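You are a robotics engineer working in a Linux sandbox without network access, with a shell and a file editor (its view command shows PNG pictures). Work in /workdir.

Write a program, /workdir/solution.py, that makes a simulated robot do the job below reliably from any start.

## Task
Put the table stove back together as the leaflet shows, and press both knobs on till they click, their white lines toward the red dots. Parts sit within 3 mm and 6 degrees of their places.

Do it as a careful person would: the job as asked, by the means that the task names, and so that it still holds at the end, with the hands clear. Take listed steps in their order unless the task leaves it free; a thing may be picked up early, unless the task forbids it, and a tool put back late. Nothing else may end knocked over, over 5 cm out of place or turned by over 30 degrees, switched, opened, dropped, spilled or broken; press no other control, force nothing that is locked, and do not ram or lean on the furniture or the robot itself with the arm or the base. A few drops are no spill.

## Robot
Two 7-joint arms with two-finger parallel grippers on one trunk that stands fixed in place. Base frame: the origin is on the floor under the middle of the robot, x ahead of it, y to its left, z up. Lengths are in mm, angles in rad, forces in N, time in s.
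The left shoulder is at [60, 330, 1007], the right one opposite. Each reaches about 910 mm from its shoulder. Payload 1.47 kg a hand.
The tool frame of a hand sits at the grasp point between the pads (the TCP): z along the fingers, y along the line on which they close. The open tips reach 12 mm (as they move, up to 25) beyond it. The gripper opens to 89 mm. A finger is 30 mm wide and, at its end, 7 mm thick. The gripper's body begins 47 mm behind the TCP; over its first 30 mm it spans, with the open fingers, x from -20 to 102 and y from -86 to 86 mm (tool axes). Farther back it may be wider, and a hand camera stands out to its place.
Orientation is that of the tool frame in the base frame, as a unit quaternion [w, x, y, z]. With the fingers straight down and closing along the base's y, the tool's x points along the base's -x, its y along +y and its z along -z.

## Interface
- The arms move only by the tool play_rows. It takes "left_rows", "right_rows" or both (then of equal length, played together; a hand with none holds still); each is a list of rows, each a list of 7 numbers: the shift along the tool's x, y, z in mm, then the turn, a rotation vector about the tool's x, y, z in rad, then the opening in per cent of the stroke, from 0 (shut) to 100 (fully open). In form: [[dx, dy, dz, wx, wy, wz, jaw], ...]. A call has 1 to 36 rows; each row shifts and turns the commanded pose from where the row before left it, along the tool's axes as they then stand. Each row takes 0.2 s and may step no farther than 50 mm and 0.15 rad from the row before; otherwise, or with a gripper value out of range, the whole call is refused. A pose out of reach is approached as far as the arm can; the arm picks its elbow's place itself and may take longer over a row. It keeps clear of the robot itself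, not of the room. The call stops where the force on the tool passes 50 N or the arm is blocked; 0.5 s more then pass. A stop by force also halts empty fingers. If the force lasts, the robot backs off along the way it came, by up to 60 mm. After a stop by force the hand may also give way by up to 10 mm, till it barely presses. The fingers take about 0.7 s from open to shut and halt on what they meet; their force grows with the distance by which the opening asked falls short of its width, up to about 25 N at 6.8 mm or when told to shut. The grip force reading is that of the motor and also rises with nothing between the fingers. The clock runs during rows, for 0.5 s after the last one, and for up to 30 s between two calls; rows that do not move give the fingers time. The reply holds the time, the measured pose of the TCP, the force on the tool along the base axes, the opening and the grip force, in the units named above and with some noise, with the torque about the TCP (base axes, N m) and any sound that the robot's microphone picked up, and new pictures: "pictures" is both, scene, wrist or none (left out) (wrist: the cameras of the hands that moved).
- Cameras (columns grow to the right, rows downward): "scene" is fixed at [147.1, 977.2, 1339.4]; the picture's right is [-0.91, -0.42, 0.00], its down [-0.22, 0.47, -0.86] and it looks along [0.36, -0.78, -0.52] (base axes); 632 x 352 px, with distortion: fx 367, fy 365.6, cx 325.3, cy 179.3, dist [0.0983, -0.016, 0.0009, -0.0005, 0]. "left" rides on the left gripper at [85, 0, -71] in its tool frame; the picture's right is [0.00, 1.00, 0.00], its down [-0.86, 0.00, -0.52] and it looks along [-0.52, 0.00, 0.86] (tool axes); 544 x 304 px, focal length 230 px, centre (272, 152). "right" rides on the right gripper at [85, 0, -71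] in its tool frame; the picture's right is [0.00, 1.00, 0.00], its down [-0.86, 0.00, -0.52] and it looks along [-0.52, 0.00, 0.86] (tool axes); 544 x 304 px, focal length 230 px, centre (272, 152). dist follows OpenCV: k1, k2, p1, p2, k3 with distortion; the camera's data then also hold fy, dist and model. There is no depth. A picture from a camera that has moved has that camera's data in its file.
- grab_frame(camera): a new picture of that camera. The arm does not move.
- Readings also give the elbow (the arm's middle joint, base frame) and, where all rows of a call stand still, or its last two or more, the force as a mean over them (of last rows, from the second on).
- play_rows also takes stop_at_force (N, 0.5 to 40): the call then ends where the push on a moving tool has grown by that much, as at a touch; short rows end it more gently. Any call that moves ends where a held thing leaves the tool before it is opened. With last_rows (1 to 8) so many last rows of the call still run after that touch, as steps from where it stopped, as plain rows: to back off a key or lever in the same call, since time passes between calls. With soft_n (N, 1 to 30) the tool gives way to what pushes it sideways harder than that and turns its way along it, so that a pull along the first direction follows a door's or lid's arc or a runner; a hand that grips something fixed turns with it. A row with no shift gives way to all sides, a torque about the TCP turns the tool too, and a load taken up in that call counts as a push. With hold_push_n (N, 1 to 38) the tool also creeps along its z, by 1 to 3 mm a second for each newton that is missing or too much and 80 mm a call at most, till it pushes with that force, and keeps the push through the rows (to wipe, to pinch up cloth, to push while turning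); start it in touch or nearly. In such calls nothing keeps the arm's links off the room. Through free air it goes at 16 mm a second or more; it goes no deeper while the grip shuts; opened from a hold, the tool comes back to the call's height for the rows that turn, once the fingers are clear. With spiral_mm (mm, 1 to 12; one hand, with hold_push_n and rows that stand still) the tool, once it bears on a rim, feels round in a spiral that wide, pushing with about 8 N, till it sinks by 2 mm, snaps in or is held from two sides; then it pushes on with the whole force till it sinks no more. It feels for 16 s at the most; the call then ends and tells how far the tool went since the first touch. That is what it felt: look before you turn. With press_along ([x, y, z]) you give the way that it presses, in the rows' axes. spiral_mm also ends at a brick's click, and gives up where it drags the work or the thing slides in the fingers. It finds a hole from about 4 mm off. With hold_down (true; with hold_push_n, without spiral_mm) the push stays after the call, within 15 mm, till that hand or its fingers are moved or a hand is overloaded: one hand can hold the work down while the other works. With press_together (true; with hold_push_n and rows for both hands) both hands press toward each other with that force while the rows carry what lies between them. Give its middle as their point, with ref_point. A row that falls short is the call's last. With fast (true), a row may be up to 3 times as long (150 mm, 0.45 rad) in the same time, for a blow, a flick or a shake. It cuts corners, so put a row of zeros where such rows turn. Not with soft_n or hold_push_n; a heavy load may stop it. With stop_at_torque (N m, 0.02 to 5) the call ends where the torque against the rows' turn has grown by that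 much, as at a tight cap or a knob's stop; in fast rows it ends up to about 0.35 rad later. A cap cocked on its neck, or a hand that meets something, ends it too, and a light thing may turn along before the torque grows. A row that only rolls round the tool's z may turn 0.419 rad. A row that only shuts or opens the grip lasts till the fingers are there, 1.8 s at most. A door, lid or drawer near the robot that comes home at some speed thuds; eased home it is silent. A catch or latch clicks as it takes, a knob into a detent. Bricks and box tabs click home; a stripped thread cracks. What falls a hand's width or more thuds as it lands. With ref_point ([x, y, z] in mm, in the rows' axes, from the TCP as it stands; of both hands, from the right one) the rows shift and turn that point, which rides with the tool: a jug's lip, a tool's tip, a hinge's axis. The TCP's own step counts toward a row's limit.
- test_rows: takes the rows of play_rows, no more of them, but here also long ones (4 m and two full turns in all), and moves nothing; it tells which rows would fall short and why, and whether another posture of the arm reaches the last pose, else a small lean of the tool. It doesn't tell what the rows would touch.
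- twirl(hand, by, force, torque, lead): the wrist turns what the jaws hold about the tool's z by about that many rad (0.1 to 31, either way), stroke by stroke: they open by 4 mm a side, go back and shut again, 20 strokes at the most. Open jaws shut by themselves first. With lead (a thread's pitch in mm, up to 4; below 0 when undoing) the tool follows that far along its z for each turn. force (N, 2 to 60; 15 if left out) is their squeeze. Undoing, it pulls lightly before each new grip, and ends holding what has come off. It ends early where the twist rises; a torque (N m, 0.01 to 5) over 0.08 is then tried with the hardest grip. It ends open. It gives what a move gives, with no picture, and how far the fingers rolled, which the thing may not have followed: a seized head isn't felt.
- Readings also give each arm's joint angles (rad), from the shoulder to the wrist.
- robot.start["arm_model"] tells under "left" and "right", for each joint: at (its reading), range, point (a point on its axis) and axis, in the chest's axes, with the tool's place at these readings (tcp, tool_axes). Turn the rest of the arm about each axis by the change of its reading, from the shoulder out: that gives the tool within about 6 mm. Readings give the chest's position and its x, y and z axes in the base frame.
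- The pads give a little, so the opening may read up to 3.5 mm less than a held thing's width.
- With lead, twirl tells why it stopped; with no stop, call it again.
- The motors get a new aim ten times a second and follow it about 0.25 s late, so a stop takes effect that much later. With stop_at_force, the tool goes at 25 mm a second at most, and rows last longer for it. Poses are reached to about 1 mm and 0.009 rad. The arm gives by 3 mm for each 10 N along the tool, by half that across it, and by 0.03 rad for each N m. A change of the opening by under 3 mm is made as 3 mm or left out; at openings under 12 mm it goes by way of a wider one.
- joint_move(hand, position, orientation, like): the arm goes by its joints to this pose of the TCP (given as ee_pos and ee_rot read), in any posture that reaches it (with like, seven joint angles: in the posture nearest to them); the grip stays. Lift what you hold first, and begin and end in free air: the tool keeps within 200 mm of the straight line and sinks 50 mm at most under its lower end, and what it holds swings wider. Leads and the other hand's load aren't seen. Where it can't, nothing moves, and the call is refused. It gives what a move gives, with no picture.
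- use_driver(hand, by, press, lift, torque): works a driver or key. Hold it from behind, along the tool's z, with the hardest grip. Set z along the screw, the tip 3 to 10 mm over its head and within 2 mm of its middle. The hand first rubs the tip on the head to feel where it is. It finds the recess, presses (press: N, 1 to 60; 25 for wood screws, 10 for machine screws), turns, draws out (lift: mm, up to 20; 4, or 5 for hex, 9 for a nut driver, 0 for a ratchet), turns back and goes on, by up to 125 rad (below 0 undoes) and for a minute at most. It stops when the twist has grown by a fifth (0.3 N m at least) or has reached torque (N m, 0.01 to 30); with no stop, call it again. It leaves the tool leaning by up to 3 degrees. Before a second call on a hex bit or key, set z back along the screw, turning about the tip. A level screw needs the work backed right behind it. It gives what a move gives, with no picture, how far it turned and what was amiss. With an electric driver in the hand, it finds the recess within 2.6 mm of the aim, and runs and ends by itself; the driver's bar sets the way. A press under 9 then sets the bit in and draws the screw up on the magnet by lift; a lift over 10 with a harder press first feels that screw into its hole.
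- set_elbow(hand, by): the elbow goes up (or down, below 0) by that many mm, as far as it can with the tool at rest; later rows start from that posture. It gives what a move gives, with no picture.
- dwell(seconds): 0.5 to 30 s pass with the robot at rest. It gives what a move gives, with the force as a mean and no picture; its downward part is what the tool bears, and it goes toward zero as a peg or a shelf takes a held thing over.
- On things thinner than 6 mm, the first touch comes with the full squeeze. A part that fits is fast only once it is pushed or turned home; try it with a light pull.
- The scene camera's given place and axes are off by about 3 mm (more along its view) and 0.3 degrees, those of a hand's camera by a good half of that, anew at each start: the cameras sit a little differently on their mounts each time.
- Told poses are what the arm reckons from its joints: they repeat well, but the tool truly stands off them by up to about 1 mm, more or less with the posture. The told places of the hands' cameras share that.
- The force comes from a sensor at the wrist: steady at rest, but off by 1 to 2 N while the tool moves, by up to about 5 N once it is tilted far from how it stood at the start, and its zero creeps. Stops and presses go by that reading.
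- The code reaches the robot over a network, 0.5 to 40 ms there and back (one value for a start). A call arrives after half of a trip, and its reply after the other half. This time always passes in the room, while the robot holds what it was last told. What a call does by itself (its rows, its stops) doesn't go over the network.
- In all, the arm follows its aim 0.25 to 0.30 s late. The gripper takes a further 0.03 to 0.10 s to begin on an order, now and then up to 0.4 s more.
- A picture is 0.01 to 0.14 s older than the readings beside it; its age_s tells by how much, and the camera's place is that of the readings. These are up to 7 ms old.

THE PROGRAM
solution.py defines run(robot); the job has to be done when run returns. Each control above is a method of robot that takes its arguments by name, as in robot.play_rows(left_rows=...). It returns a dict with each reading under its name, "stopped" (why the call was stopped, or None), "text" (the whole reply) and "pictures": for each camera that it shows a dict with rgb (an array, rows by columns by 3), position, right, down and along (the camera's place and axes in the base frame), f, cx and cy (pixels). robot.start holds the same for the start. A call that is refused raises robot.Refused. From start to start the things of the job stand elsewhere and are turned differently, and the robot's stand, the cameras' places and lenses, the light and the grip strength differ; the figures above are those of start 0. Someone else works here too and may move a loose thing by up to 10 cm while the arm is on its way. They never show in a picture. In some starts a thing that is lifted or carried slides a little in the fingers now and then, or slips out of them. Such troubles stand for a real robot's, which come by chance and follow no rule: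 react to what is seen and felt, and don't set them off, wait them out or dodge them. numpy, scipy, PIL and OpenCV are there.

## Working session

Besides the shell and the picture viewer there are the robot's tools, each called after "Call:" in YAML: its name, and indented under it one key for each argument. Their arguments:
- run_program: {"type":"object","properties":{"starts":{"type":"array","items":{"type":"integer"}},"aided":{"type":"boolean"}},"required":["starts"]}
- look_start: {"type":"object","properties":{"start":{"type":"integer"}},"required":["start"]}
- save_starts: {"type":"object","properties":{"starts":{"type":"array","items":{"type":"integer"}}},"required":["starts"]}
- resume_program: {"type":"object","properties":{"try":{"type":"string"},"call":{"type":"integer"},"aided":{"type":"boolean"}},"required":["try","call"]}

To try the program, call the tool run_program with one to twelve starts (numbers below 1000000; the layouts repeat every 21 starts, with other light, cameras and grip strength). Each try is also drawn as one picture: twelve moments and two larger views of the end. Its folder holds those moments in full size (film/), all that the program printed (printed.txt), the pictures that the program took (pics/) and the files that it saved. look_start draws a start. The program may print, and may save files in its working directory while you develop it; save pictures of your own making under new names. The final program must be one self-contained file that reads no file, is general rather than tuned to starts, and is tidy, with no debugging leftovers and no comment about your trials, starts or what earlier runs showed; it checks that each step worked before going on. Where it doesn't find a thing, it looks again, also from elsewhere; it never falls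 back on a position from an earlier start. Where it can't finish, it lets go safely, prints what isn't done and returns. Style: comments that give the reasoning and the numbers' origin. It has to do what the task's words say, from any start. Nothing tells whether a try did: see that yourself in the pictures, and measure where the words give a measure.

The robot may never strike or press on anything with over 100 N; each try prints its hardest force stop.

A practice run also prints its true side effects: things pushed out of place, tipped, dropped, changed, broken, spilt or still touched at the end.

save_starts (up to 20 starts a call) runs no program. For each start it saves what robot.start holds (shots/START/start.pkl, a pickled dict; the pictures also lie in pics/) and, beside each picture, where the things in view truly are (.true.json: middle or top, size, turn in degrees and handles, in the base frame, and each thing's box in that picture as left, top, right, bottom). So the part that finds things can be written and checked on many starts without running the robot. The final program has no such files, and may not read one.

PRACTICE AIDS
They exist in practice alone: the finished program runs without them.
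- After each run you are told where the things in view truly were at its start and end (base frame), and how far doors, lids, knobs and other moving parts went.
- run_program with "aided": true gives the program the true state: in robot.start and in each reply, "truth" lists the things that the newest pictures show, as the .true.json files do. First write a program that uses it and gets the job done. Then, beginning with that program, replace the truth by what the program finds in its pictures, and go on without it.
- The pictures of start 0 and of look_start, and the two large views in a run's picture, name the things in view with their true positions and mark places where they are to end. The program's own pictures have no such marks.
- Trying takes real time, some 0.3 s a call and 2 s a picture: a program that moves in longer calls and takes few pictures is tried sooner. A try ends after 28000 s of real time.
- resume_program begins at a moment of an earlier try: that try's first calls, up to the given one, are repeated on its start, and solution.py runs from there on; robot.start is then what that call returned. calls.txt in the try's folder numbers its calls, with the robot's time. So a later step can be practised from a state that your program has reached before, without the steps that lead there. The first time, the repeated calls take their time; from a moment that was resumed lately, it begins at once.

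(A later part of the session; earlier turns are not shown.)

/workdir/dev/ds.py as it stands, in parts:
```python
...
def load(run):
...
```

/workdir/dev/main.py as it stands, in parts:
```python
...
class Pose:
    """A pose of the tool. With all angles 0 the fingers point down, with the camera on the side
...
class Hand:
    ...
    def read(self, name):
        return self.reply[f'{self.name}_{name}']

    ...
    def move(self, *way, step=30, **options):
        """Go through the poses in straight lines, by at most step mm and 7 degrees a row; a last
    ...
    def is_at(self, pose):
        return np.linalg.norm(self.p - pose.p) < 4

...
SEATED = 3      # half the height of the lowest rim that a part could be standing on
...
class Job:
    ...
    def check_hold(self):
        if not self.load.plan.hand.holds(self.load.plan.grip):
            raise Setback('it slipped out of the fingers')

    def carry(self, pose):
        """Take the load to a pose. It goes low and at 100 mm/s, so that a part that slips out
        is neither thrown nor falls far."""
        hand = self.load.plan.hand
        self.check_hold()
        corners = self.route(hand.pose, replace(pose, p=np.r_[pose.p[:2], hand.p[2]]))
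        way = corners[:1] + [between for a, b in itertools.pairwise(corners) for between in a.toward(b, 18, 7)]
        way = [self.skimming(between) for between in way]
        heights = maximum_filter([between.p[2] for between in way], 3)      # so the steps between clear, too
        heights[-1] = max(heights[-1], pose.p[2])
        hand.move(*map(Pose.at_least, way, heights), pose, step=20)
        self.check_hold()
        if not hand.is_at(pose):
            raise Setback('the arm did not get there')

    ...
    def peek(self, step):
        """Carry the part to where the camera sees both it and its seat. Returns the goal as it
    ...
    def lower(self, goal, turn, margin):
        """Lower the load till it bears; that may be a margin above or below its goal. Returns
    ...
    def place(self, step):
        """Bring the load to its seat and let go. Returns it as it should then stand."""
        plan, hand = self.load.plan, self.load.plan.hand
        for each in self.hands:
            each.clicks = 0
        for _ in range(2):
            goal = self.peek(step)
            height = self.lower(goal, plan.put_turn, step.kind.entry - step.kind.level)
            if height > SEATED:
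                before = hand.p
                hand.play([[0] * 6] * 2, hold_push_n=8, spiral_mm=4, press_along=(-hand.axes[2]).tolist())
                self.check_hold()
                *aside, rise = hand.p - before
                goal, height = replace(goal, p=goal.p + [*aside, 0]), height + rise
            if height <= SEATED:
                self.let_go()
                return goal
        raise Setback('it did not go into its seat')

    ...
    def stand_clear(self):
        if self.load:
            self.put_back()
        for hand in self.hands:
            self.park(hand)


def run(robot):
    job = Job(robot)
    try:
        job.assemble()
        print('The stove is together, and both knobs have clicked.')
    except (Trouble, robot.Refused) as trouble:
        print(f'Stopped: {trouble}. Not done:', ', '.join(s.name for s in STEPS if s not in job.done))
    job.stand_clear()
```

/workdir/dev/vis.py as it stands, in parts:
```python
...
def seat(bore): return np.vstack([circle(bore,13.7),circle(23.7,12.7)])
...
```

```bash
cd /workdir; ls; ls runs/031_start74; sed -n 1,12p runs/031_start74/calls.txt; grep -nE "^ *(17[89]|18[0-9])\b" runs/031_start74/calls.txt | cut -c1-400; cat dev/harness.py | head -120
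```

```text
__pycache__
dev
pics
runs
shots
solution.py
start0
view
calls.txt
film
film.png
joints.txt
log.txt
pics
printed.txt
shots.pkl
solution.py
1 6.0 s play_rows
2 11.9 s play_rows
3 13.2 s joint_move
4 16.5 s play_rows
5 16.5 s grab_frame
6 18.9 s play_rows
7 18.9 s grab_frame
8 24.0 s play_rows
9 27.7 s play_rows
10 27.7 s grab_frame
11 29.9 s play_rows
12 29.9 s grab_frame
178:178 432.7 s play_rows
179:179 439.1 s play_rows
180:180 439.1 s grab_frame
181:181 440.9 s play_rows
182:182 443.4 s play_rows
183:183 460.6 s play_rows
184:184 462.5 s play_rows
185:185 469.2 s play_rows
186:186 471.0 s play_rows
187:187 471.9 s play_rows
188:188 473.3 s play_rows
189:189 474.0 s play_rows

# ======================= development harness =======================
import pickle, builtins, sys, traceback, time as _time
np.set_printoptions(precision=1, suppress=True, linewidth=200)
_LOG = open('log.txt', 'w'); _JL = open('joints.txt', 'w'); _SHOTS = []; _ST = dict(truth=[], t=0, n=0)
def log(*a): builtins.print(f"[{_ST['n']:3d} {_ST['t']:5.0f}]", *a, file=_LOG, flush=True)
def print(*a): log('PRINT', *a); 'slipped' in a[0] or builtins.print(*a)
def _true(kind, near):
    nm = 'stove knob' if kind.name == 'knob' else kind.name
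    T = [t for t in _ST['truth'] if t['name'] == nm]
    if not T: return None
    t = min(T, key=lambda t: np.linalg.norm(np.array(t['centre']) - near))
    return np.array(t['centre']) - [0, 0, 6.5 if kind is DISH else kind.height / 2], t['yaw'] + (90 if kind is KNOB else 45), t['tilt']
def _lean(th): L = np.hypot(*th.lean); return 180 - L if th.kind.flipped else L
def _err(th):
    t = _true(th.kind, th.p)
    if not t: return 'no truth'
    return f"err {th.middle - th.kind.height / 2 * Z - t[0]}" + ('' if th.kind.round else f" yaw {wrap(th.yaw - t[1], th.kind.period):.1f}") + (f' TILT {t[2]} seen {_lean(th):.0f}' if t[2] or not th.upright else '')
class _Proxy:
    def __init__(s, r): s._r = r; s.start = r.start; s.Refused = r.Refused
    def __getattr__(s, name):
        f = getattr(s._r, name)
        def call(**k):
            if name == 'play_rows' and _ST.pop('drop', None) and _ST['job'].load:
                key = [x for x in k if x.endswith('_rows')][0]; rows = k[key]; n = _RNG.integers(1, max(2, min(len(rows) - 1, _RNG.choice([14, 20, 36]))))
                w = min(100, (_ST['job'].load.plan.grip.width + 10) / 0.89)
                f(**{key: rows[:n] + [[*x[:6], w] for x in rows[n:n + 2]]}); _ST['n'] += 2
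                r = f(**{key: [[0] * 6 + [w]] * 4}); r = f(**{key: [[0] * 7]}, pictures='both'); log('DROP at row', n, 'of', len(rows), np.array(r[key[:-4] + 'ee_pos']))
                k = {key: [[0] * 7]}; _ST['truth'] = r.get('truth', []); r['stopped'] = 'drop'; return r
            r = f(**k); _ST['n'] += 1; _ST['t'] = r.get('time', _ST['t'])
            if 'truth' in r: _ST['truth'] = r['truth']
            _ST['reply'] = r
            if name != 'grab_frame':
                hn = k.get('hand') or ('left' if 'left_rows' in k else 'right')
                if hn + '_ee_pos' in r: builtins.print(_ST['n'], name, hn, np.array(r[hn + '_ee_pos']).round(), np.degrees(r[hn + '_joint angles']).round(), np.array(r[hn + '_elbow']).round(), r[hn + '_ft_force'], file=_JL, flush=True)
            t = [l for l in r['text'].split('\n') if not l.startswith(('left_', 'right_', 'time', 'chest')) and 'allow a turn' not in l and 'as was asked' not in l]
            if t and name != 'grab_frame' and not ('stop_at_force' in k and len(t) == 1 and 'grew' in t[0]): log('   !', name, [l[:170] for l in t])
            return r
        return call
def _wrap(cls, name, after):
    f = getattr(cls, name)
    def g(self, *a, **k):
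        r = f(self, *a, **k); after(self, r, *a, **k); return r
    setattr(cls, name, g)
def _looked(h, pic):
    names = [f.name for f in traceback.extract_stack() if f.name not in ('g', 'look', '_looked', 'look_down', 'look_past', '<listcomp>', '_rec2', '_do2')]
    up, tag = names[-2:]
    r = _ST['reply']
    _SHOTS.append(dict(tag=f"{up}.{tag} {_ST.get('step','')}", hand=h.name, pic=r['pictures'][h.name], truth=r.get('truth', []), p=h.p, R=h.axes, width=h.read('gripper_width'),
                       mount=h.axes.T @ (pic.origin - h.p) - CAMERA, time=_ST['t'], call=_ST['n'], stove=(_ST['job'].stove, _ST['job'].stove_yaw)))
_wrap(Hand, 'look', _looked)
_fit = fit
def fit(*a, **k): r = _fit(*a, **k); _ST.setdefault('fits', []).append(round(r[1], 2)); _ST['last'] = r; return r
_wrap(Job, 'find_stove', lambda j, r, h: log('stove', j.stove, round(j.stove_yaw, 2), 'mount', np.median(h.mount_errors, 0), [t['centre'] for t in _ST['truth'] if t['name'] == 'table stove']))
_wrap(Job, 'scan', lambda j, r, p, *a, **k: log(f'scan #{len(_SHOTS)-1}', p[:2].round(), len(j.loose), [(t.kind.name, t.p, _err(t)) for t in j.loose if (_true(t.kind, t.p) and apart(_true(t.kind, t.p)[0], t.p) > 4 and not (t.kind in (DISH, KNOB, SUPPORT) and apart(_true(t.kind, t.p)[0], t.p) > 300))]))
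def _pl(r, t, g): return r and f"{r.hand.name} cost {r.cost:.0f} w {r.grip.width} out {r.grip.out} tilt {r.tilt} angles {gripping(r.grip, t, r.pick_turn, r.tilt).angles.round()}>{gripping(r.grip, g, r.put_turn, r.tilt).angles.round()}"
_wrap(Job, 'plan', lambda j, r, t, g, *a: sys._getframe(2).f_code.co_name in ('do', 'drag') and log('plan', t.kind.name, t.p, _pl(r, t, g)))
_wrap(Job, 'choose_relay', lambda j, r, s, t, *a: log('RELAY', t.kind.name, t.p, 'to', r and r[1].p, r and f'lean {_lean(r[1]):.0f}', r and _pl(r[0], t, r[1])))
_wrap(Job, 'inspect', lambda j, r, k, w: log(f'  INSPECT #{len(_SHOTS)-3}', w.round(), f'{r.sure:.2f}', r.p, _err(r)))
_wrap(Job, 'grasp', lambda j, r, t, p: (r and j.on_table(t)) or log('  GRASP', r, p.hand.read('gripper_width')))
_wrap(Job, 'recognise', lambda j, r, h, t, *a, **k: log(f'  see #{len(_SHOTS)-1}', 'match', _ST['fits'][-1], 'shift', _ST['last'][0], _err(r) if r else 'NOT SEEN ' + _err(t)))
def _peeked(j, r, step):
    h = j.load.plan.hand; t = _true(step.kind, h.p); foot = j.load.foot
    d = (t[0] - h.p) @ h.axes - foot if t else 0 * Z
    log(f'  peek #{len(_SHOTS)-1}', _ST['fits'][-1 - len(step.guides):], 'seat', r.p - j.goal(step).p, 'sunk', _ST['last'][0], 'w', h.read('gripper_width'), 'left slide', d, 'tilt', t and t[2], 'SLID' if np.linalg.norm(d) > 3 or _ST['last'][0][0] > 2.5 else '')
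_si = Setback.__init__
Setback.__init__ = lambda s, m: (log('SETBACK', m), _si(s, m))[1]
_wrap(Job, 'peek', _peeked)
_wrap(Job, 'lower', lambda j, r, *a: log('  lower', round(r, 1), j.load.plan.hand.read('ft_force')))
_do = Job.do
def _do2(j, step): _ST['step'] = step.name; _do(j, step)
Job.do = _do2
_init = Job.__init__
def _init2(j, r): _init(j, r); _ST['job'] = j
Job.__init__ = _init2
_RNG = np.random.default_rng(); DROP = 0
_carry = Job.carry
def _carry2(j, pose):
    if sys._getframe(1).f_code.co_name in DROP_IN and _RNG.random() < (DROP.get(j.load.origin.kind.name.split()[-1], 0) if DROP else 0) and _ST.get('step') not in _ST.setdefault('dropped', []): _ST['drop'] = True; _ST['dropped'].append(_ST.get('step'))
    _carry(j, pose)
Job.carry = _carry2; DROP_IN = ('peek',)
_rec = Job.recover
def _rec2(j, kind, where):
    if j.hands[0].robot.start.get('truth'): r = j.hands[0].robot.play_rows(left_rows=[[0] * 6 + [j.hands[0].opening / 0.89]], pictures='both')
    nm = 'stove knob' if kind.name == 'knob' else kind.name
    T = [t for t in _ST['truth'] if t['name'] == nm and all(s.kind is not kind or apart(j.goal(s).p, np.array(t['centre'])) > 5 for s in j.done)]
    t = min(T, key=lambda t: apart(np.array(t['centre']), where), default=None)
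    log('LANDED', kind.name, 'from', (where - j.stove).round(), 'at', t and (np.array(t['centre']) - [0, 0, kind.height / 2] - j.stove).round(), 'tilt', t and t['tilt'])
    _rec(j, kind, where)
    th = j.loose[-1] if j.loose else None
    if DROP and DROP.get('drag') and th and th.kind.name == kind.name and kind.small and j.over_stove(th.p) > 0 and _ST['step'] not in _ST.setdefault('dragged', []):
        _ST['dragged'].append(_ST['step']); w = j.drag(th); log('DRAGGED', th.p, 'to', w); _rec(j, kind, w)
Job.recover = _rec2
_run = run
def run(robot):
    t0 = _time.process_time()
    try: _run(_Proxy(robot))
    except Exception: log(traceback.format_exc()); raise
    finally: log('cpu', _time.process_time() - t0); pickle.dump(_SHOTS, open('shots.pkl', 'wb'))
```

```bash
cd /workdir; grep -nE "^(17[789]|18[0-9]) " runs/031_start74/joints.txt | cut -c1-260; cat dev/build.sh; cat runs/031_start74/printed.txt | tail -20
```

```text
128:177 play_rows right [480. -35. 772.] [  25.   26.   11.  119.   -8.   36. -140.] [ 214. -249. 1249.] [-0.2, 0.1, 0.2]
129:178 play_rows right [480. -35. 809.] [  23.   21.   12.  118.   -6.   41. -141.] [ 197. -259. 1261.] [0.0, -0.3, -0.3]
130:179 play_rows right [ 617. -191.  911.] [ 28.  23. -16.  96.   7.  61.  -6.] [ 211. -268. 1256.] [0.3, -0.4, 0.0]
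131:181 play_rows right [ 663. -179.  888.] [ 25.  34. -14.  84.   9.  63.  -6.] [ 253. -255. 1221.] [0.1, -0.2, 0.3]
132:182 play_rows right [ 663. -178.  877.] [ 25.  35. -14.  84.   9.  62.  -6.] [ 256. -253. 1218.] [0.2, -0.5, 0.8]
133:183 play_rows right [ 663. -175.  877.] [ 25.  36. -13.  83.   8.  63.  -6.] [ 258. -253. 1216.] [-4.8, -10.2, 9.1]
134:184 play_rows right [ 615. -184.  905.] [ 26.  24. -14.  97.   7.  60.  -5.] [ 213. -269. 1255.] [0.3, -0.2, -0.5]
135:185 play_rows right [480. -34. 782.] [  22.   25.   14.  118.   -9.   38. -139.] [ 212. -255. 1252.] [0.0, -0.1, -0.2]
136:186 play_rows right [481. -35. 776.] [  22.   25.   14.  118.   -9.   37. -139.] [ 215. -255. 1250.] [-0.1, -0.4, 0.0]
137:187 play_rows right [481. -35. 776.] [  22.   25.   14.  118.   -9.   37. -139.] [ 215. -255. 1250.] [0.0, -0.1, -0.1]
138:188 play_rows right [480. -36. 821.] [  20.   20.   15.  118.   -7.   43. -140.] [ 194. -266. 1265.] [0.0, -0.1, 0.0]
139:189 play_rows left [ 361.  441. 1060.] [-24. -39.   0. 138.   5.  72. -25.] [ -72.  272. 1267.] [-0.9, 0.1, -0.6]
#!/bin/sh
cd /workdir; if [ "$1" = clean ]; then cp dev/main.py solution.py; else cat dev/main.py dev/harness.py | sed "s/; DROP = 0$/; DROP = ${1:-0}/" > solution.py; fi; python -m py_compile solution.py
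The small burner cap on the right: the arm did not get there.
The stove is together, and both knobs have clicked.
```

```bash
cd /workdir; cat dev/w1.py; for r in 031 026 025; do echo == $r; python dev/w1.py $r | cut -c1-220; done
```

```text
import pickle,glob,numpy as np,sys
rows={}
for d in sorted(sum([glob.glob(f'/workdir/runs/{r}_*') for r in sys.argv[1:]],[])):
    try: S=pickle.load(open(d+'/shots.pkl','rb'))
    except Exception: continue
    st=[t for s in S for t in s['truth'] if t['name']=='table stove']
    if not st: continue
    c=np.array(st[-1]['centre'],float)
    last={}
    for s in S:
        for t in s['truth']:
            p=np.array(t['centre'],float)
            for side in (1,-1):
                b=c[:2]+([-91,36*side] if 'knob' in t['name'] else [11,128*side])
                if np.linalg.norm(p[:2]-b)<6 and p[2]>810 and t['name']!='table stove': last[t['name'],side]=p[:2]-b
    for k,v in last.items(): rows.setdefault(k,[]).append(v)
for k,v in rows.items():
    v=np.array(v);r=np.linalg.norm(v,axis=1);print(k,len(v),v.mean(0).round(1),v.std(0).round(1),np.sort(r)[-5:].round(1))
print(S[-1]['truth'][0])
== 031
('drip dish', 1) 12 [-0.2 -0.2] [0.7 0.6] [1.  1.  1.  1.4 1.4]
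('drip dish', -1) 12 [0.  0.4] [0.8 0.5] [1.  1.  1.  1.4 1.4]
('large burner cup', 1) 12 [-0.3 -0.3] [0.6 0.5] [1.  1.  1.  1.  1.4]
('small burner cup', -1) 12 [-0.3  0. ] [0.6 0.4] [1.  1.  1.  1.4 1.4]
('large burner ring', 1) 12 [ 0.1 -0.2] [0.8 0.7] [1.  1.  1.  1.4 2.2]
('small burner ring', -1) 12 [0.  0.3] [0.7 0.7] [1.  1.  1.4 1.4 1.4]
('large burner cap', 1) 12 [-0.2 -0.2] [1.  0.8] [1.4 1.4 1.4 1.4 2.2]
('small burner cap', -1) 12 [-0.2  0.3] [0.9 0.9] [1.4 1.4 1.4 2.  2.2]
('pan support', 1) 12 [ 0.2 -0.2] [0.7 1.1] [1.4 1.4 1.4 2.  2. ]
('pan support', -1) 12 [0.1 0.2] [0.8 0.4] [1.  1.  1.  1.  1.4]
('stove knob', 1) 12 [-0.3  0. ] [0.5 0. ] [0. 1. 1. 1. 1.]
('stove knob', -1) 12 [-0.3  0. ] [0.5 0. ] [0. 1. 1. 1. 1.]
{'name': 'drip dish', 'centre': [712.0, 27.0, 818.0], 'size': [128.0, 128.0, 13.0], 'yaw': -32.0, 'tilt': 0, 'foot_top_z': [812.0, 825.0]}
== 026
('drip dish', 1) 4 [ 0.  -0.5] [0.7 0.5] [0.  1.  1.  1.4]
('drip dish', -1) 4 [-0.8  0.5] [0.4 0.5] [1.  1.  1.  1.4]
('large burner cup', 1) 4 [-0.5  0.2] [0.5 0.4] [0. 1. 1. 1.]
('small burner cup', -1) 4 [-0.8  0. ] [0.4 0.7] [0.  1.  1.4 1.4]
('large burner ring', 1) 4 [0.  0.2] [0.7 0.4] [0. 1. 1. 1.]
('small burner ring', -1) 4 [-0.5  0.2] [0.5 0.8] [0.  1.  1.4 1.4]
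('large burner cap', 1) 4 [0.2 0.2] [0.8 0.4] [1. 1. 1. 1.]
('small burner cap', -1) 4 [0.  0.8] [0.7 1.3] [0.  1.  2.2 2.2]
('pan support', 1) 4 [-0.2 -0.8] [1.1 0.4] [0.  1.  1.4 2.2]
('pan support', -1) 4 [-0.5  0.8] [0.9 0.4] [1.  1.4 1.4 1.4]
('stove knob', 1) 4 [-0.8  0. ] [0.4 0. ] [0. 1. 1. 1.]
('stove knob', -1) 4 [-0.8  0. ] [0.4 0. ] [0. 1. 1. 1.]
{'name': 'drip dish', 'centre': [662.0, -22.0, 818.0], 'size': [128.0, 128.0, 13.0], 'yaw': -81.0, 'tilt': 0, 'foot_top_z': [812.0, 825.0]}
== 025
('small burner cup', -1) 2 [-1.   0.5] [0.  0.5] [1.  1.4]
('pan support', 1) 5 [-0.4  1.4] [2.  1.5] [1.4 1.4 1.4 3.2 5. ]
('stove knob', -1) 2 [-0.5  0. ] [0.5 0. ] [0. 1.]
('large burner cup', 1) 4 [0. 0.] [0.7 0. ] [0. 0. 1. 1.]
('large burner ring', 1) 1 [0. 0.] [0. 0.] [0.]
('large burner cap', 1) 1 [0. 0.] [0. 0.] [0.]
('drip dish', 1) 2 [ 0.  -0.5] [1.  0.5] [1.  1.4]
('drip dish', -1) 2 [-0.5  0.5] [0.5 0.5] [1. 1.]
('small burner ring', -1) 1 [-1.  0.] [0. 0.] [1.]
('pan support', -1) 1 [-1. -1.] [0. 0.] [1.4]
('stove knob', 1) 1 [0. 0.] [0. 0.] [0.]
{'name': 'drip dish', 'centre': [518.0, 266.0, 746.0], 'size': [128.0, 128.0, 13.0], 'yaw': -23.0, 'tilt': 0, 'foot_top_z': [740.0, 753.0]}
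```

```bash
cd /workdir; cp dev/main.py dev/main_031.py; python - <<'E'
s=open('dev/main.py').read()
old="""        hand.move(*map(Pose.at_least, way, heights), pose, step=20)
        self.check_hold()
"""
new="""        stopped = hand.move(*map(Pose.at_least, way, heights), pose, step=20)
        if not stopped and not hand.is_at(pose):
            hand.move(pose, step=10)    # an arm that set out under a push ends off by its give
        self.check_hold()
"""
assert old in s; s=s.replace(old,new)
old="""        \"\"\"Bring the load to its seat and let go. Returns it as it should then stand.\"\"\"
        plan, hand = self.load.plan, self.load.plan.hand
        for each in self.hands:
            each.clicks = 0
        for _ in range(2):
            goal = self.peek(step)
            height = self.lower(goal, plan.put_turn, step.kind.entry - step.kind.level)
            if height > SEATED:
"""
new="""        \"\"\"Bring the load to its seat and let go. Returns it as it should then stand. A load that
        bears too early may only have slid down in the fingers, so it gets a second look before
        the hand feels round for the seat.\"\"\"
        plan, hand = self.load.plan, self.load.plan.hand
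        for each in self.hands:
            each.clicks = 0
        for feel in (False, True, True):
            goal = self.peek(step)
            height = self.lower(goal, plan.put_turn, step.kind.entry - step.kind.level)
            if feel and height > SEATED:
"""
assert old in s; s=s.replace(old,new)
old="""if s not in job.done))
    job.stand_clear()
"""
new="""if s not in job.done))
    finally:
        job.stand_clear()
"""
assert old in s; s=s.replace(old,new)
open('dev/main.py','w').write(s)
E
dev/build.sh; cat dev/sum.py; grep -h "lower [0-9-]" runs/03[01]_*/log.txt runs/026_*/log.txt | awk '{for(i=1;i<=NF;i++) if($i=="lower") print $(i+1)}' | sort -n | awk '{a[NR]=$1} END{for(i=1;i<=12;i++) printf "%s ",a[i]; printf " ... %s ... ", a[int(NR/2)]; for(i=NR-14;i<=NR;i++) printf "%s ",a[i]; print NR}'
```

```text
import sys,glob,re
for d in sorted(glob.glob(f'/workdir/runs/{sys.argv[1]}_*'),key=lambda d:int(d.split('start')[1])):
    L=open(d+'/log.txt').read().split('\n');print('==',d.split('/')[-1],L[-2][:30])
    for l in L:
        m=re.search(r'lower (-?[\d.]+)',l);c=re.search(r'cost (\d+)',l)
        if re.search(r'NOT SEEN|DRAG|RELAY|INSPECT|GRASP|PRINT The [a-z ]* on|SLID|SETBACK|LANDED|TROUBLE|TILT|Stopped|slipped|Error|line \d+|None|scan.*\[\(',l) or ('!' in l and 'snap' not in l and 'since the first' not in l) or (m and abs(float(m[1]))>2 and not 8<float(m[1])<10) or (c and int(c[1])>45): print(l[:int(sys.argv[2]) if len(sys.argv)>2 else 200])
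-15.4 -10.3 -9.7 -6.8 -4.0 -3.5 -3.1 -2.3 -1.7 -1.7 -1.7 -1.3  ... 0.1 ... 8.9 8.9 8.9 9.0 9.2 9.2 9.3 9.3 9.5 9.6 9.6 9.8 9.8 9.9 10.1 258
```

Call:
run_program:
  starts: [74,78,83,84,85,86]
  aided: true

```text
start 74: the program ran to its end; ended at 456 s after 219 calls; force stops 0; side effects: none; picture: runs/032_start74/film.png
truly, at the start (base frame, mm): drip dish middle [565.0, 316.0, 746.0], turned 107.0 degrees; large burner cup middle [457.0, 135.0, 752.0], turned -90.0 degrees; large burner ring middle [453.0, 52.0, 748.0], turned -103.0 degrees; large burner cap middle [455.0, -393.0, 748.0], turned -141.0 degrees; pan support middle [839.0, 379.0, 769.0], turned 124.0 degrees; drip dish middle [476.0, -540.0, 746.0], turned -93.0 degrees; small burner cup middle [465.0, -98.0, 752.0], turned -41.0 degrees; small burner ring middle [422.0, -264.0, 748.0], turned 148.0 degrees; small burner cap middle [481.0, -34.0, 748.0], turned 1.0 degrees; pan support middle [651.0, -468.0, 769.0], turned 95.0 degrees; stove knob middle [421.0, 266.0, 752.0], turned -150.0 degrees; stove knob middle [577.0, -324.0, 752.0], turned 23.0 degrees; table stove middle [651.0, -50.0, 783.0], turned -90.0 degrees
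truly, at the end (base frame, mm): drip dish middle [662.0, 77.0, 818.0], turned 76.0 degrees; large burner cup middle [662.0, 77.0, 826.0], turned -75.0 degrees; large burner ring middle [663.0, 77.0, 840.0], turned -104.0 degrees; large burner cap middle [663.0, 77.0, 849.0], turned -96.0 degrees; pan support middle [663.0, 77.0, 841.0], turned 90.0 degrees; drip dish middle [663.0, -178.0, 818.0], turned -58.0 degrees; small burner cup middle [662.0, -178.0, 826.0], turned -56.0 degrees; small burner ring middle [663.0, -178.0, 840.0], turned 149.0 degrees; small burner cap middle [663.0, -177.0, 849.0], turned -163.0 degrees; pan support middle [663.0, -178.0, 841.0], turned -180.0 degrees; stove knob middle [560.0, -14.0, 826.0], turned -90.0 degrees; stove knob middle [560.0, -86.0, 826.0], turned -90.0 degrees
The stove is together, and both knobs have clicked.

start 78: the program ran to its end; ended at 492 s after 234 calls; force stops 0; side effects: none; picture: runs/032_start78/film.png
truly, at the start (base frame, mm): drip dish middle [526.0, 496.0, 746.0], turned -145.0 degrees; large burner cup middle [472.0, 240.0, 752.0], turned -91.0 degrees; large burner ring middle [453.0, 156.0, 748.0], turned -83.0 degrees; large burner cap middle [451.0, -75.0, 748.0], turned -70.0 degrees; pan support middle [770.0, 481.0, 769.0], turned -94.0 degrees; drip dish middle [477.0, -351.0, 746.0], turned 92.0 degrees; small burner cup middle [427.0, 0.0, 752.0], turned -95.0 degrees; small burner ring middle [431.0, -153.0, 748.0], turned -90.0 degrees; small burner cap middle [445.0, 333.0, 748.0], turned 65.0 degrees; pan support middle [716.0, -378.0, 769.0], turned 14.0 degrees; stove knob middle [580.0, 346.0, 752.0], turned 50.0 degrees; stove knob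 middle [436.0, -221.0, 752.0], turned -59.0 degrees; table stove middle [652.0, 50.0, 783.0], turned -90.0 degrees
truly, at the end (base frame, mm): drip dish middle [663.0, 177.0, 818.0], turned -179.0 degrees; large burner cup middle [663.0, 178.0, 826.0], turned 60.0 degrees; large burner ring middle [663.0, 179.0, 840.0], turned -68.0 degrees; large burner cap middle [662.0, 178.0, 849.0], turned -41.0 degrees; pan support middle [663.0, 178.0, 841.0], turned -180.0 degrees; drip dish middle [662.0, -77.0, 818.0], turned 125.0 degrees; pan support middle [662.0, -77.0, 841.0], turned 90.0 degrees; stove knob middle [560.0, 86.0, 826.0], turned -90.0 degrees; stove knob middle [560.0, 14.0, 826.0], turned -90.0 degrees
The stove is together, and both knobs have clicked.

start 83: the program ran to its end; ended at 570 s after 253 calls; force stops 0; side effects: none; picture: runs/032_start83/film.png
truly, at the start (base frame, mm): drip dish middle [541.0, 360.0, 746.0], turned 152.0 degrees; large burner cup middle [446.0, 196.0, 752.0], turned -92.0 degrees; large burner ring middle [468.0, 106.0, 748.0], turned -87.0 degrees; large burner cap middle [455.0, -86.0, 748.0], turned -96.0 degrees; pan support middle [803.0, 401.0, 769.0], turned -20.0 degrees; drip dish middle [568.0, -384.0, 746.0], turned -88.0 degrees; small burner cup middle [475.0, 6.0, 752.0], turned 90.0 degrees; small burner ring middle [437.0, -190.0, 748.0], turned 7.0 degrees; small burner cap middle [415.0, -7.0, 748.0], turned -116.0 degrees; pan support middle [790.0, -353.0, 769.0], turned 164.0 degrees; stove knob middle [414.0, 281.0, 752.0], turned -122.0 degrees; stove knob middle [432.0, -296.0, 752.0], turned -75.0 degrees; table stove middle [651.0, 0.0, 783.0], turned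 -90.0 degrees
truly, at the end (base frame, mm): drip dish middle [662.0, 127.0, 818.0], turned 137.0 degrees; large burner cup middle [662.0, 128.0, 826.0], turned -91.0 degrees; large burner ring middle [662.0, 129.0, 840.0], turned 63.0 degrees; large burner cap middle [662.0, 129.0, 849.0], turned -52.0 degrees; pan support middle [661.0, 126.0, 841.0], turned -90.0 degrees; drip dish middle [662.0, -128.0, 818.0], turned -69.0 degrees; small burner cup middle [663.0, -128.0, 826.0], turned -61.0 degrees; small burner ring middle [663.0, -128.0, 840.0], turned 7.0 degrees; small burner cap middle [663.0, -128.0, 849.0], turned -146.0 degrees; pan support middle [662.0, -128.0, 841.0], turned -180.0 degrees; stove knob middle [560.0, 36.0, 826.0], turned -90.0 degrees; stove knob middle [560.0, -36.0, 826.0], turned -90.0 degrees
The stove is together, and both knobs have clicked.

start 84: the program ran to its end; ended at 474 s after 215 calls; force stops 0; side effects: none; picture: runs/032_start84/film.png
truly, at the start (base frame, mm): drip dish middle [547.0, 513.0, 746.0], turned -134.0 degrees; large burner cup middle [463.0, 150.0, 752.0], turned -73.0 degrees; large burner ring middle [458.0, 48.0, 748.0], turned -122.0 degrees; large burner cap middle [457.0, -119.0, 748.0], turned -112.0 degrees; pan support middle [759.0, 481.0, 769.0], turned -78.0 degrees; drip dish middle [535.0, -450.0, 746.0], turned -34.0 degrees; small burner cup middle [444.0, -41.0, 752.0], turned -112.0 degrees; small burner ring middle [449.0, -187.0, 748.0], turned -86.0 degrees; small burner cap middle [429.0, 238.0, 748.0], turned -72.0 degrees; pan support middle [745.0, -411.0, 769.0], turned 17.0 degrees; stove knob middle [619.0, 344.0, 752.0], turned 117.0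 degrees; stove knob middle [465.0, -285.0, 752.0], turned -77.0 degrees; table stove middle [651.0, 0.0, 783.0], turned -90.0 degrees
truly, at the end (base frame, mm): drip dish middle [662.0, 127.0, 818.0], turned -164.0 degrees; large burner cup middle [663.0, 127.0, 826.0], turned -60.0 degrees; large burner ring middle [663.0, 127.0, 840.0], turned -107.0 degrees; large burner cap middle [663.0, 127.0, 849.0], turned -97.0 degrees; pan support middle [662.0, 127.0, 841.0], turned 180.0 degrees; drip dish middle [663.0, -128.0, 818.0], turned -4.0 degrees; small burner cup middle [662.0, -129.0, 826.0], turned -127.0 degrees; small burner ring middle [663.0, -129.0, 840.0], turned -59.0 degrees; small burner cap middle [662.0, -129.0, 849.0], turned -118.0 degrees; pan support middle [663.0, -127.0, 841.0], turned 90.0 degrees; stove knob middle [560.0, 36.0, 826.0], turned -90.0 degrees; stove knob middle [560.0, -36.0, 826.0], turned -90.0 degrees
The stove is together, and both knobs have clicked.

start 85: the program ran to its end; ended at 470 s after 212 calls; force stops 0; side effects: none; picture: runs/032_start85/film.png
truly, at the start (base frame, mm): drip dish middle [532.0, 384.0, 746.0], turned 39.0 degrees; large burner cup middle [500.0, 146.0, 752.0], turned -82.0 degrees; large burner ring middle [493.0, 45.0, 748.0], turned -89.0 degrees; large burner cap middle [513.0, -155.0, 748.0], turned 156.0 degrees; pan support middle [740.0, 417.0, 769.0], turned 158.0 degrees; drip dish middle [524.0, -468.0, 746.0], turned -96.0 degrees; small burner cup middle [521.0, -83.0, 752.0], turned -90.0 degrees; small burner ring middle [514.0, -244.0, 748.0], turned -98.0 degrees; small burner cap middle [500.0, -21.0, 748.0], turned -68.0 degrees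; pan support middle [781.0, -483.0, 769.0], turned -138.0 degrees; stove knob middle [609.0, 226.0, 752.0], turned 111.0 degrees; stove knob middle [477.0, -321.0, 752.0], turned 79.0 degrees; table stove middle [701.0, -50.0, 783.0], turned -90.0 degrees
truly, at the end (base frame, mm): drip dish middle [712.0, 78.0, 818.0], turned 24.0 degrees; large burner cup middle [712.0, 78.0, 826.0], turned -82.0 degrees; large burner ring middle [712.0, 78.0, 840.0], turned -76.0 degrees; large burner cap middle [712.0, 77.0, 849.0], turned 171.0 degrees; pan support middle [712.0, 77.0, 841.0], turned 90.0 degrees; drip dish middle [712.0, -178.0, 818.0], turned -66.0 degrees; small burner cup middle [712.0, -178.0, 826.0], turned -105.0 degrees; small burner ring middle [712.0, -177.0, 840.0], turned -114.0 degrees; small burner cap middle [712.0, -176.0, 849.0], turned -83.0 degrees; pan support middle [711.0, -177.0, 841.0], turned -90.0 degrees; stove knob middle [610.0, -14.0, 826.0], turned -90.0 degrees; stove knob middle [610.0, -86.0, 826.0], turned -90.0 degrees
The stove is together, and both knobs have clicked.

start 86: the program ran to its end; ended at 475 s after 221 calls; force stops 0; side effects: none; picture: runs/032_start86/film.png
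truly, at the start (base frame, mm): drip dish middle [477.0, 312.0, 746.0], turned -98.0 degrees; large burner cup middle [471.0, 87.0, 752.0], turned -88.0 degrees; large burner ring middle [447.0, -1.0, 748.0], turned -176.0 degrees; large burner cap middle [447.0, -283.0, 748.0], turned -152.0 degrees; pan support middle [684.0, 351.0, 769.0], turned 51.0 degrees; drip dish middle [540.0, -529.0, 746.0], turned 171.0 degrees; small burner cup middle [472.0, -202.0, 752.0], turned -12.0 degrees; small burner ring middle [434.0, -77.0, 748.0], turned -98.0 degrees; small burner cap middle [705.0, 187.0, 748.0], turned -171.0 degrees; pan support middle [773.0, -486.0, 769.0], turned -143.0 degrees; stove knob middle [573.0, 204.0, 752.0], turned -82.0 degrees; stove knob middle [501.0, -390.0, 752.0], turned -73.0 degrees; table stove middle [651.0, -100.0, 783.0], turned -90.0 degrees
truly, at the end (base frame, mm): drip dish middle [662.0, 27.0, 818.0], turned -128.0 degrees; large burner cup middle [662.0, 27.0, 826.0], turned 47.0 degrees; large burner ring middle [662.0, 27.0, 840.0], turned -161.0 degrees; large burner cap middle [662.0, 28.0, 849.0], turned -122.0 degrees; pan support middle [662.0, 27.0, 841.0], turned 0.0 degrees; drip dish middle [662.0, -228.0, 818.0], turned -159.0 degrees; pan support middle [663.0, -228.0, 841.0], turned -90.0 degrees; stove knob middle [560.0, -64.0, 826.0], turned -90.0 degrees
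The stove is together, and both knobs have clicked.
```

```bash
cd /workdir; python dev/sum.py 032 170; grep -B3 -A8 "lower [3-9]\|lower 1[0-9]" runs/032_start85/log.txt | cut -c1-170 | head -50
```

```text
== 032_start74 [219   456] cpu 41.15455528400
[ 45   121]    ! play_rows ['stopped in row 5 (right hand): the held thing left the tool; the commanded pose is now the measured one']
[ 45   121] SETBACK it slipped out of the fingers
[ 45   121] PRINT The drip dish on the right: it slipped out of the fingers.
[ 45   121] SETBACK it slipped out of the fingers
[ 48   125] LANDED drip dish from [-112. -489.  -31.] at [-111. -488.  -70.] tilt 0
[ 55   133]   INSPECT #15 [ 475. -540.  780.] 1.56 [ 474.9 -539.5  739.5] err [-1.1 -0.5  0. ]
[144   309]   peek #43 [0.8, 0.97, 0.74] seat [0.4 0.6 0. ] sunk [2.8] w 30.3 left slide [-0.3 -0.5 -0.8] tilt 1 SLID
== 032_start78 [234   492] cpu 48.547359189
[ 33   101]    ! play_rows ['stopped in row 5 (left hand): the held thing left the tool; the commanded pose is now the measured one']
[ 33   101] SETBACK it slipped out of the fingers
[ 33   101] PRINT The drip dish on the left: it slipped out of the fingers.
[ 33   101] SETBACK it slipped out of the fingers
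[ 36   105] LANDED drip dish from [-63. 445. -31.] at [-62. 443. -71.] tilt 0
[ 43   113]   INSPECT #12 [525. 496. 782.] 1.55 [525.2 495.2 741. ] err [0.2 1.2 1.5]
[ 45   122]   see #15 match -0.03 shift [-9.8  5.9] NOT SEEN err [-19.8  67.2   1.5]
[ 86   209]   lower 7.5 [0.1, 0.4, -0.9]
[201   427]   lower 10.0 [1.2, 0.1, 0.8]
== 032_start83 [253   570] cpu 74.412113529
[123   284]    ! play_rows ['stopped in row 5 (left hand): the held thing left the tool; the commanded pose is now the measured one']
[123   284] SETBACK it slipped out of the fingers
[123   284] PRINT The large burner cap on the left: it slipped out of the fingers.
[123   284] SETBACK it slipped out of the fingers
[126   287] LANDED large burner cap from [-132.  -87.  -28.] at [-137.  -95.  -72.] tilt 0
[134   302]   INSPECT #37 [455. -87. 784.] 1.44 [453.1 -95.7 738.4] err [ 1.3 -0.4 -1.8] TILT 0 seen 13
[136   324] RELAY large burner cap [453.1 -95.7 738.4] to [ 568.8 -384.1  739.5] lean 0 right cost 9 w 44 out 0 tilt 0 angles [-6. 13. -0.]>[-6. -0.  0.]
[142   345]   GRASP True 43.7
[149   365] LANDED large burner cap from [ -17. -384.  -64.] at [ -20. -384.  -72.] tilt 0
[156   373]   INSPECT #41 [ 570. -385.  748.] 1.48 [ 567.3 -384.6  739.5] err [ 0.3 -0.6 -0.5]
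[213   495]   see #60 match 0.06 shift [ -6.3 -10.1  -1.8] NOT SEEN err [-14.   61.5  -0.5] yaw 10.9
== 032_start84 [215   474] cpu 39.58236226200
[ 98   236]   see #29 match 0.1 shift [-5.1  1.4] NOT SEEN err [29.3 48.7 -0.3]
== 032_start85 [212   470] cpu 41.824927691
[ 87   211]   see #27 match 0.05 shift [1.6 7.8] NOT SEEN err [ -3.8 -89.3   0.2]
[ 88   213]   GRASP False 70.8
== 032_start86 [221   475] cpu 42.196202762
[ 24    75] scan #8 [ 496. -519.] 11 [('small burner cup', array([ 471.6, -197.8,  739.1]), 'err [-0.4  4.2 -0.9]')]
[ 26    83] scan #9 [ 736. -499.] 12 [('small burner cup', array([ 471.6, -197.8,  739.1]), 'err [-0.4  4.2 -0.9]')]
[ 45   128]   GRASP False 66.8
[ 48   132] scan #15 [ 540. -526.] 11 [('small burner cup', array([ 471.6, -197.8,  739.1]), 'err [-0.4  4.2 -0.9]')]
```

```bash
cd /workdir; grep -A14 "^\[ 4[12] " runs/032_start86/log.txt | cut -c1-200 | head -24; echo; grep -A10 "^\[ 8[2-4] " runs/032_start78/log.txt | cut -c1-200 | head -14; echo; grep -B2 -A8 "lower 10.0" runs/032_start78/log.txt | cut -c1-200; grep -h "lower [3-9]\|lower 1[0-9]" runs/032_*/log.txt | wc -l
```

```text
[ 84   205]   peek #27 [0.92, 0.83] seat [ 0.6 -1.4  0. ] sunk [2.] w 54.0 left slide [-0.3  0.4 -0.5] tilt 0 
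[ 86   209]   lower 7.5 [0.1, 0.4, -0.9]
[ 88   211]   peek #28 [0.91, 0.84] seat [ 0.5 -0.9  0. ] sunk [-0.3] w 54.0 left slide [-0.1  0.6 -0.1] tilt 0 
[ 90   216]   lower -1.3 [0.6, -0.1, 0.1]
[ 93   218]   see #29 match 0.83 shift [1.2 0.1] err [1. 0. 1.]
[ 93   218] plan small burner cup [427.4   0.9 741. ] right cost 1 w 44 out 0 tilt 0 angles [45. -0.  0.]>[30. -0.  0.]
[ 97   229]   see #30 match 0.94 shift [-0.1  0.4] err [0.3 1.3 1. ]
[ 99   232]   see #31 match 0.91 shift [0.  0.1] err [0.4 1.4 1. ]
[103   239]   peek #32 [0.88, 0.81] seat [0.2 0.  0. ] sunk [0.] w 43.2 left slide [-0.6 -0.   1.1] tilt 0 
[105   245]   lower 0.0 [0.3, 0.3, 0.1]
[108   247]   see #33 match 0.88 shift [0.2 0.3] err [1.  1.1 1. ]

[195   415]   see #59 match 0.67 shift [-0.8  0.3 -0.1] err [-0.3  0.4  1. ] yaw -0.3
[199   423]   peek #60 [0.85, 0.76] seat [ 0.6 -1.   0. ] sunk [0.7] w 13.1 left slide [-0.7 -0.4  1.3] tilt 0 
[201   427]   lower 10.0 [1.2, 0.1, 0.8]
[203   429]   peek #61 [0.87, 0.68] seat [ 0.6 -1.5  0. ] sunk [0.9] w 13.1 left slide [-0.5 -0.4  1.1] tilt 0 
[205   433]   lower 8.8 [1.5, -0.1, 0.7]
[206   436]    ! play_rows ['the left tool went since the first touch: [-0.3, 0.0, -8.5]', 'stopped in row 2 (left hand): it sank and bears again, or is held from two sides; the commanded pose is now 
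[209   439]   see #62 match 0.79 shift [ 0.2  0.4 -0.4] err [0.9 0.4 1. ] yaw -0.3
[212   446]    ! play_rows ['heard: snap']
[213   448] plan knob [ 437.  -219.9  741. ] right cost 9 w 13 out 0 tilt 0 angles [31. -0.  0.]>[ 0. -0.  0.]
[217   460]   see #63 match 0.69 shift [ 0.1 -0.3 -0.8] err [1.1 0.8 1. ] yaw -0.7
[219   463]   see #64 match 0.74 shift [-0.  -0.3  0.5] err [1.1 0.6 1. ] yaw -0.2
12
```

```bash
cd /workdir; grep -B6 -A8 "GRASP False" runs/032_start86/log.txt | cut -c1-200; grep -E "^4[0-8] " runs/032_start86/joints.txt | cut -c1-200
```

```text
[ 31    98]   see #11 match 0.76 shift [0.2 0.4] err [-0.4 -0.5 -0.4]
[ 35   107]   peek #12 [0.87, 0.73] seat [ 0.3 -2.2  0. ] sunk [-1.] w 54.9 left slide [ 0.4 -0.1 -0.1] tilt 0 
[ 37   113]   lower 0.1 [0.3, 0.0, 0.3]
[ 40   115]   see #13 match 0.81 shift [ 0.1 -0.1] err [-0.6 -0.1 -0.4]
[ 40   115] plan drip dish [ 539.8 -526.4  739.1] right cost 3 w 55 out 0 tilt 0 angles [-15.  -0.   0.]>[15. -0.  0.]
[ 43   124]   see #14 match 0.92 shift [ 0.4 -1.4] err [ 0.2  1.2 -0.4]
[ 45   128]   GRASP False 66.8
[ 48   132] scan #15 [ 540. -526.] 11 [('small burner cup', array([ 471.6, -197.8,  739.1]), 'err [-0.4  4.2 -0.9]')]
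[ 48   132] plan drip dish [ 537.6 -470.4  739.1] right cost 2 w 55 out 0 tilt 0 angles [-15.  -0.   0.]>[15. -0.  0.]
[ 50   139]   see #16 match 0.94 shift [-0.3 -0.7] err [-0.7  1.  -0.4]
[ 52   142]   see #17 match 0.75 shift [ 0.1 -0.6] err [-0.6  0.4 -0.4]
[ 56   150]   peek #18 [0.75, 0.8] seat [ 0.4 -0.1  0. ] sunk [-0.5] w 55.3 left slide [ 0.3  0.6 -0.2] tilt 0 
[ 58   157]   lower 0.2 [-0.3, -0.1, 0.3]
[ 61   159]   see #19 match 0.84 shift [0.6 0.3] err [-0.3  1.3 -0.4]
[ 61   159] plan large burner cup [470.   90.4 739.1] left cost 9 w 56 out 0 tilt 0 angles [-165.   -0.    0.]>[-30.  -0.   0.]
41 play_rows left [ 358.  438. 1062.] [-37. -41.  10. 138.  12.  74. -31.] [ -56.  231. 1262.] [0.8, -0.2, 0.2]
42 play_rows right [ 539. -527.  809.] [-13.  22. -10. 117.   6.  42. -11.] [ 212. -374. 1259.] [-0.2, 0.0, -0.1]
44 play_rows right [ 540. -527.  772.] [-13.  26.  -9. 117.   6.  37. -12.] [ 230. -379. 1247.] [-0.1, -0.2, 0.4]
45 play_rows right [ 540. -527.  810.] [-13.  22. -10. 116.   6.  42. -11.] [ 212. -374. 1259.] [-0.4, 0.1, -0.1]
46 play_rows right [ 504. -526.  914.] [-13.  -6. -12. 143.  39.  18. -59.] [  78. -345. 1304.] [0.1, 0.0, 0.0]
47 play_rows right [ 504. -526.  914.] [-13.  -6. -12. 143.  39.  18. -59.] [  78. -345. 1304.] [0.1, 0.0, 0.0]
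```

```bash
cd /workdir; dev/build.sh clean; cmp dev/main.py solution.py && wc -l solution.py; grep -nE "truth|open\(|pickle|import |print\(|debug|trial|TODO" solution.py; awk 'length>120' solution.py | wc -l; python -m pyflakes solution.py 2>&1 | head
```

```text
1390 solution.py
13:import itertools
14:from contextlib import suppress
15:from dataclasses import dataclass, field, replace
16:from functools import cached_property
18:import cv2
19:import numpy as np
20:from scipy.ndimage import maximum_filter
21:from scipy.optimize import least_squares
22:from scipy.spatial.transform import Rotation
1357:                print(f'The {step.name}: {setback}.')
1386:        print('The stove is together, and both knobs have clicked.')
1388:        print(f'Stopped: {trouble}. Not done:', ', '.join(s.name for s in STEPS if s not in job.done))
0
python3.13: No module named pyflakes
```

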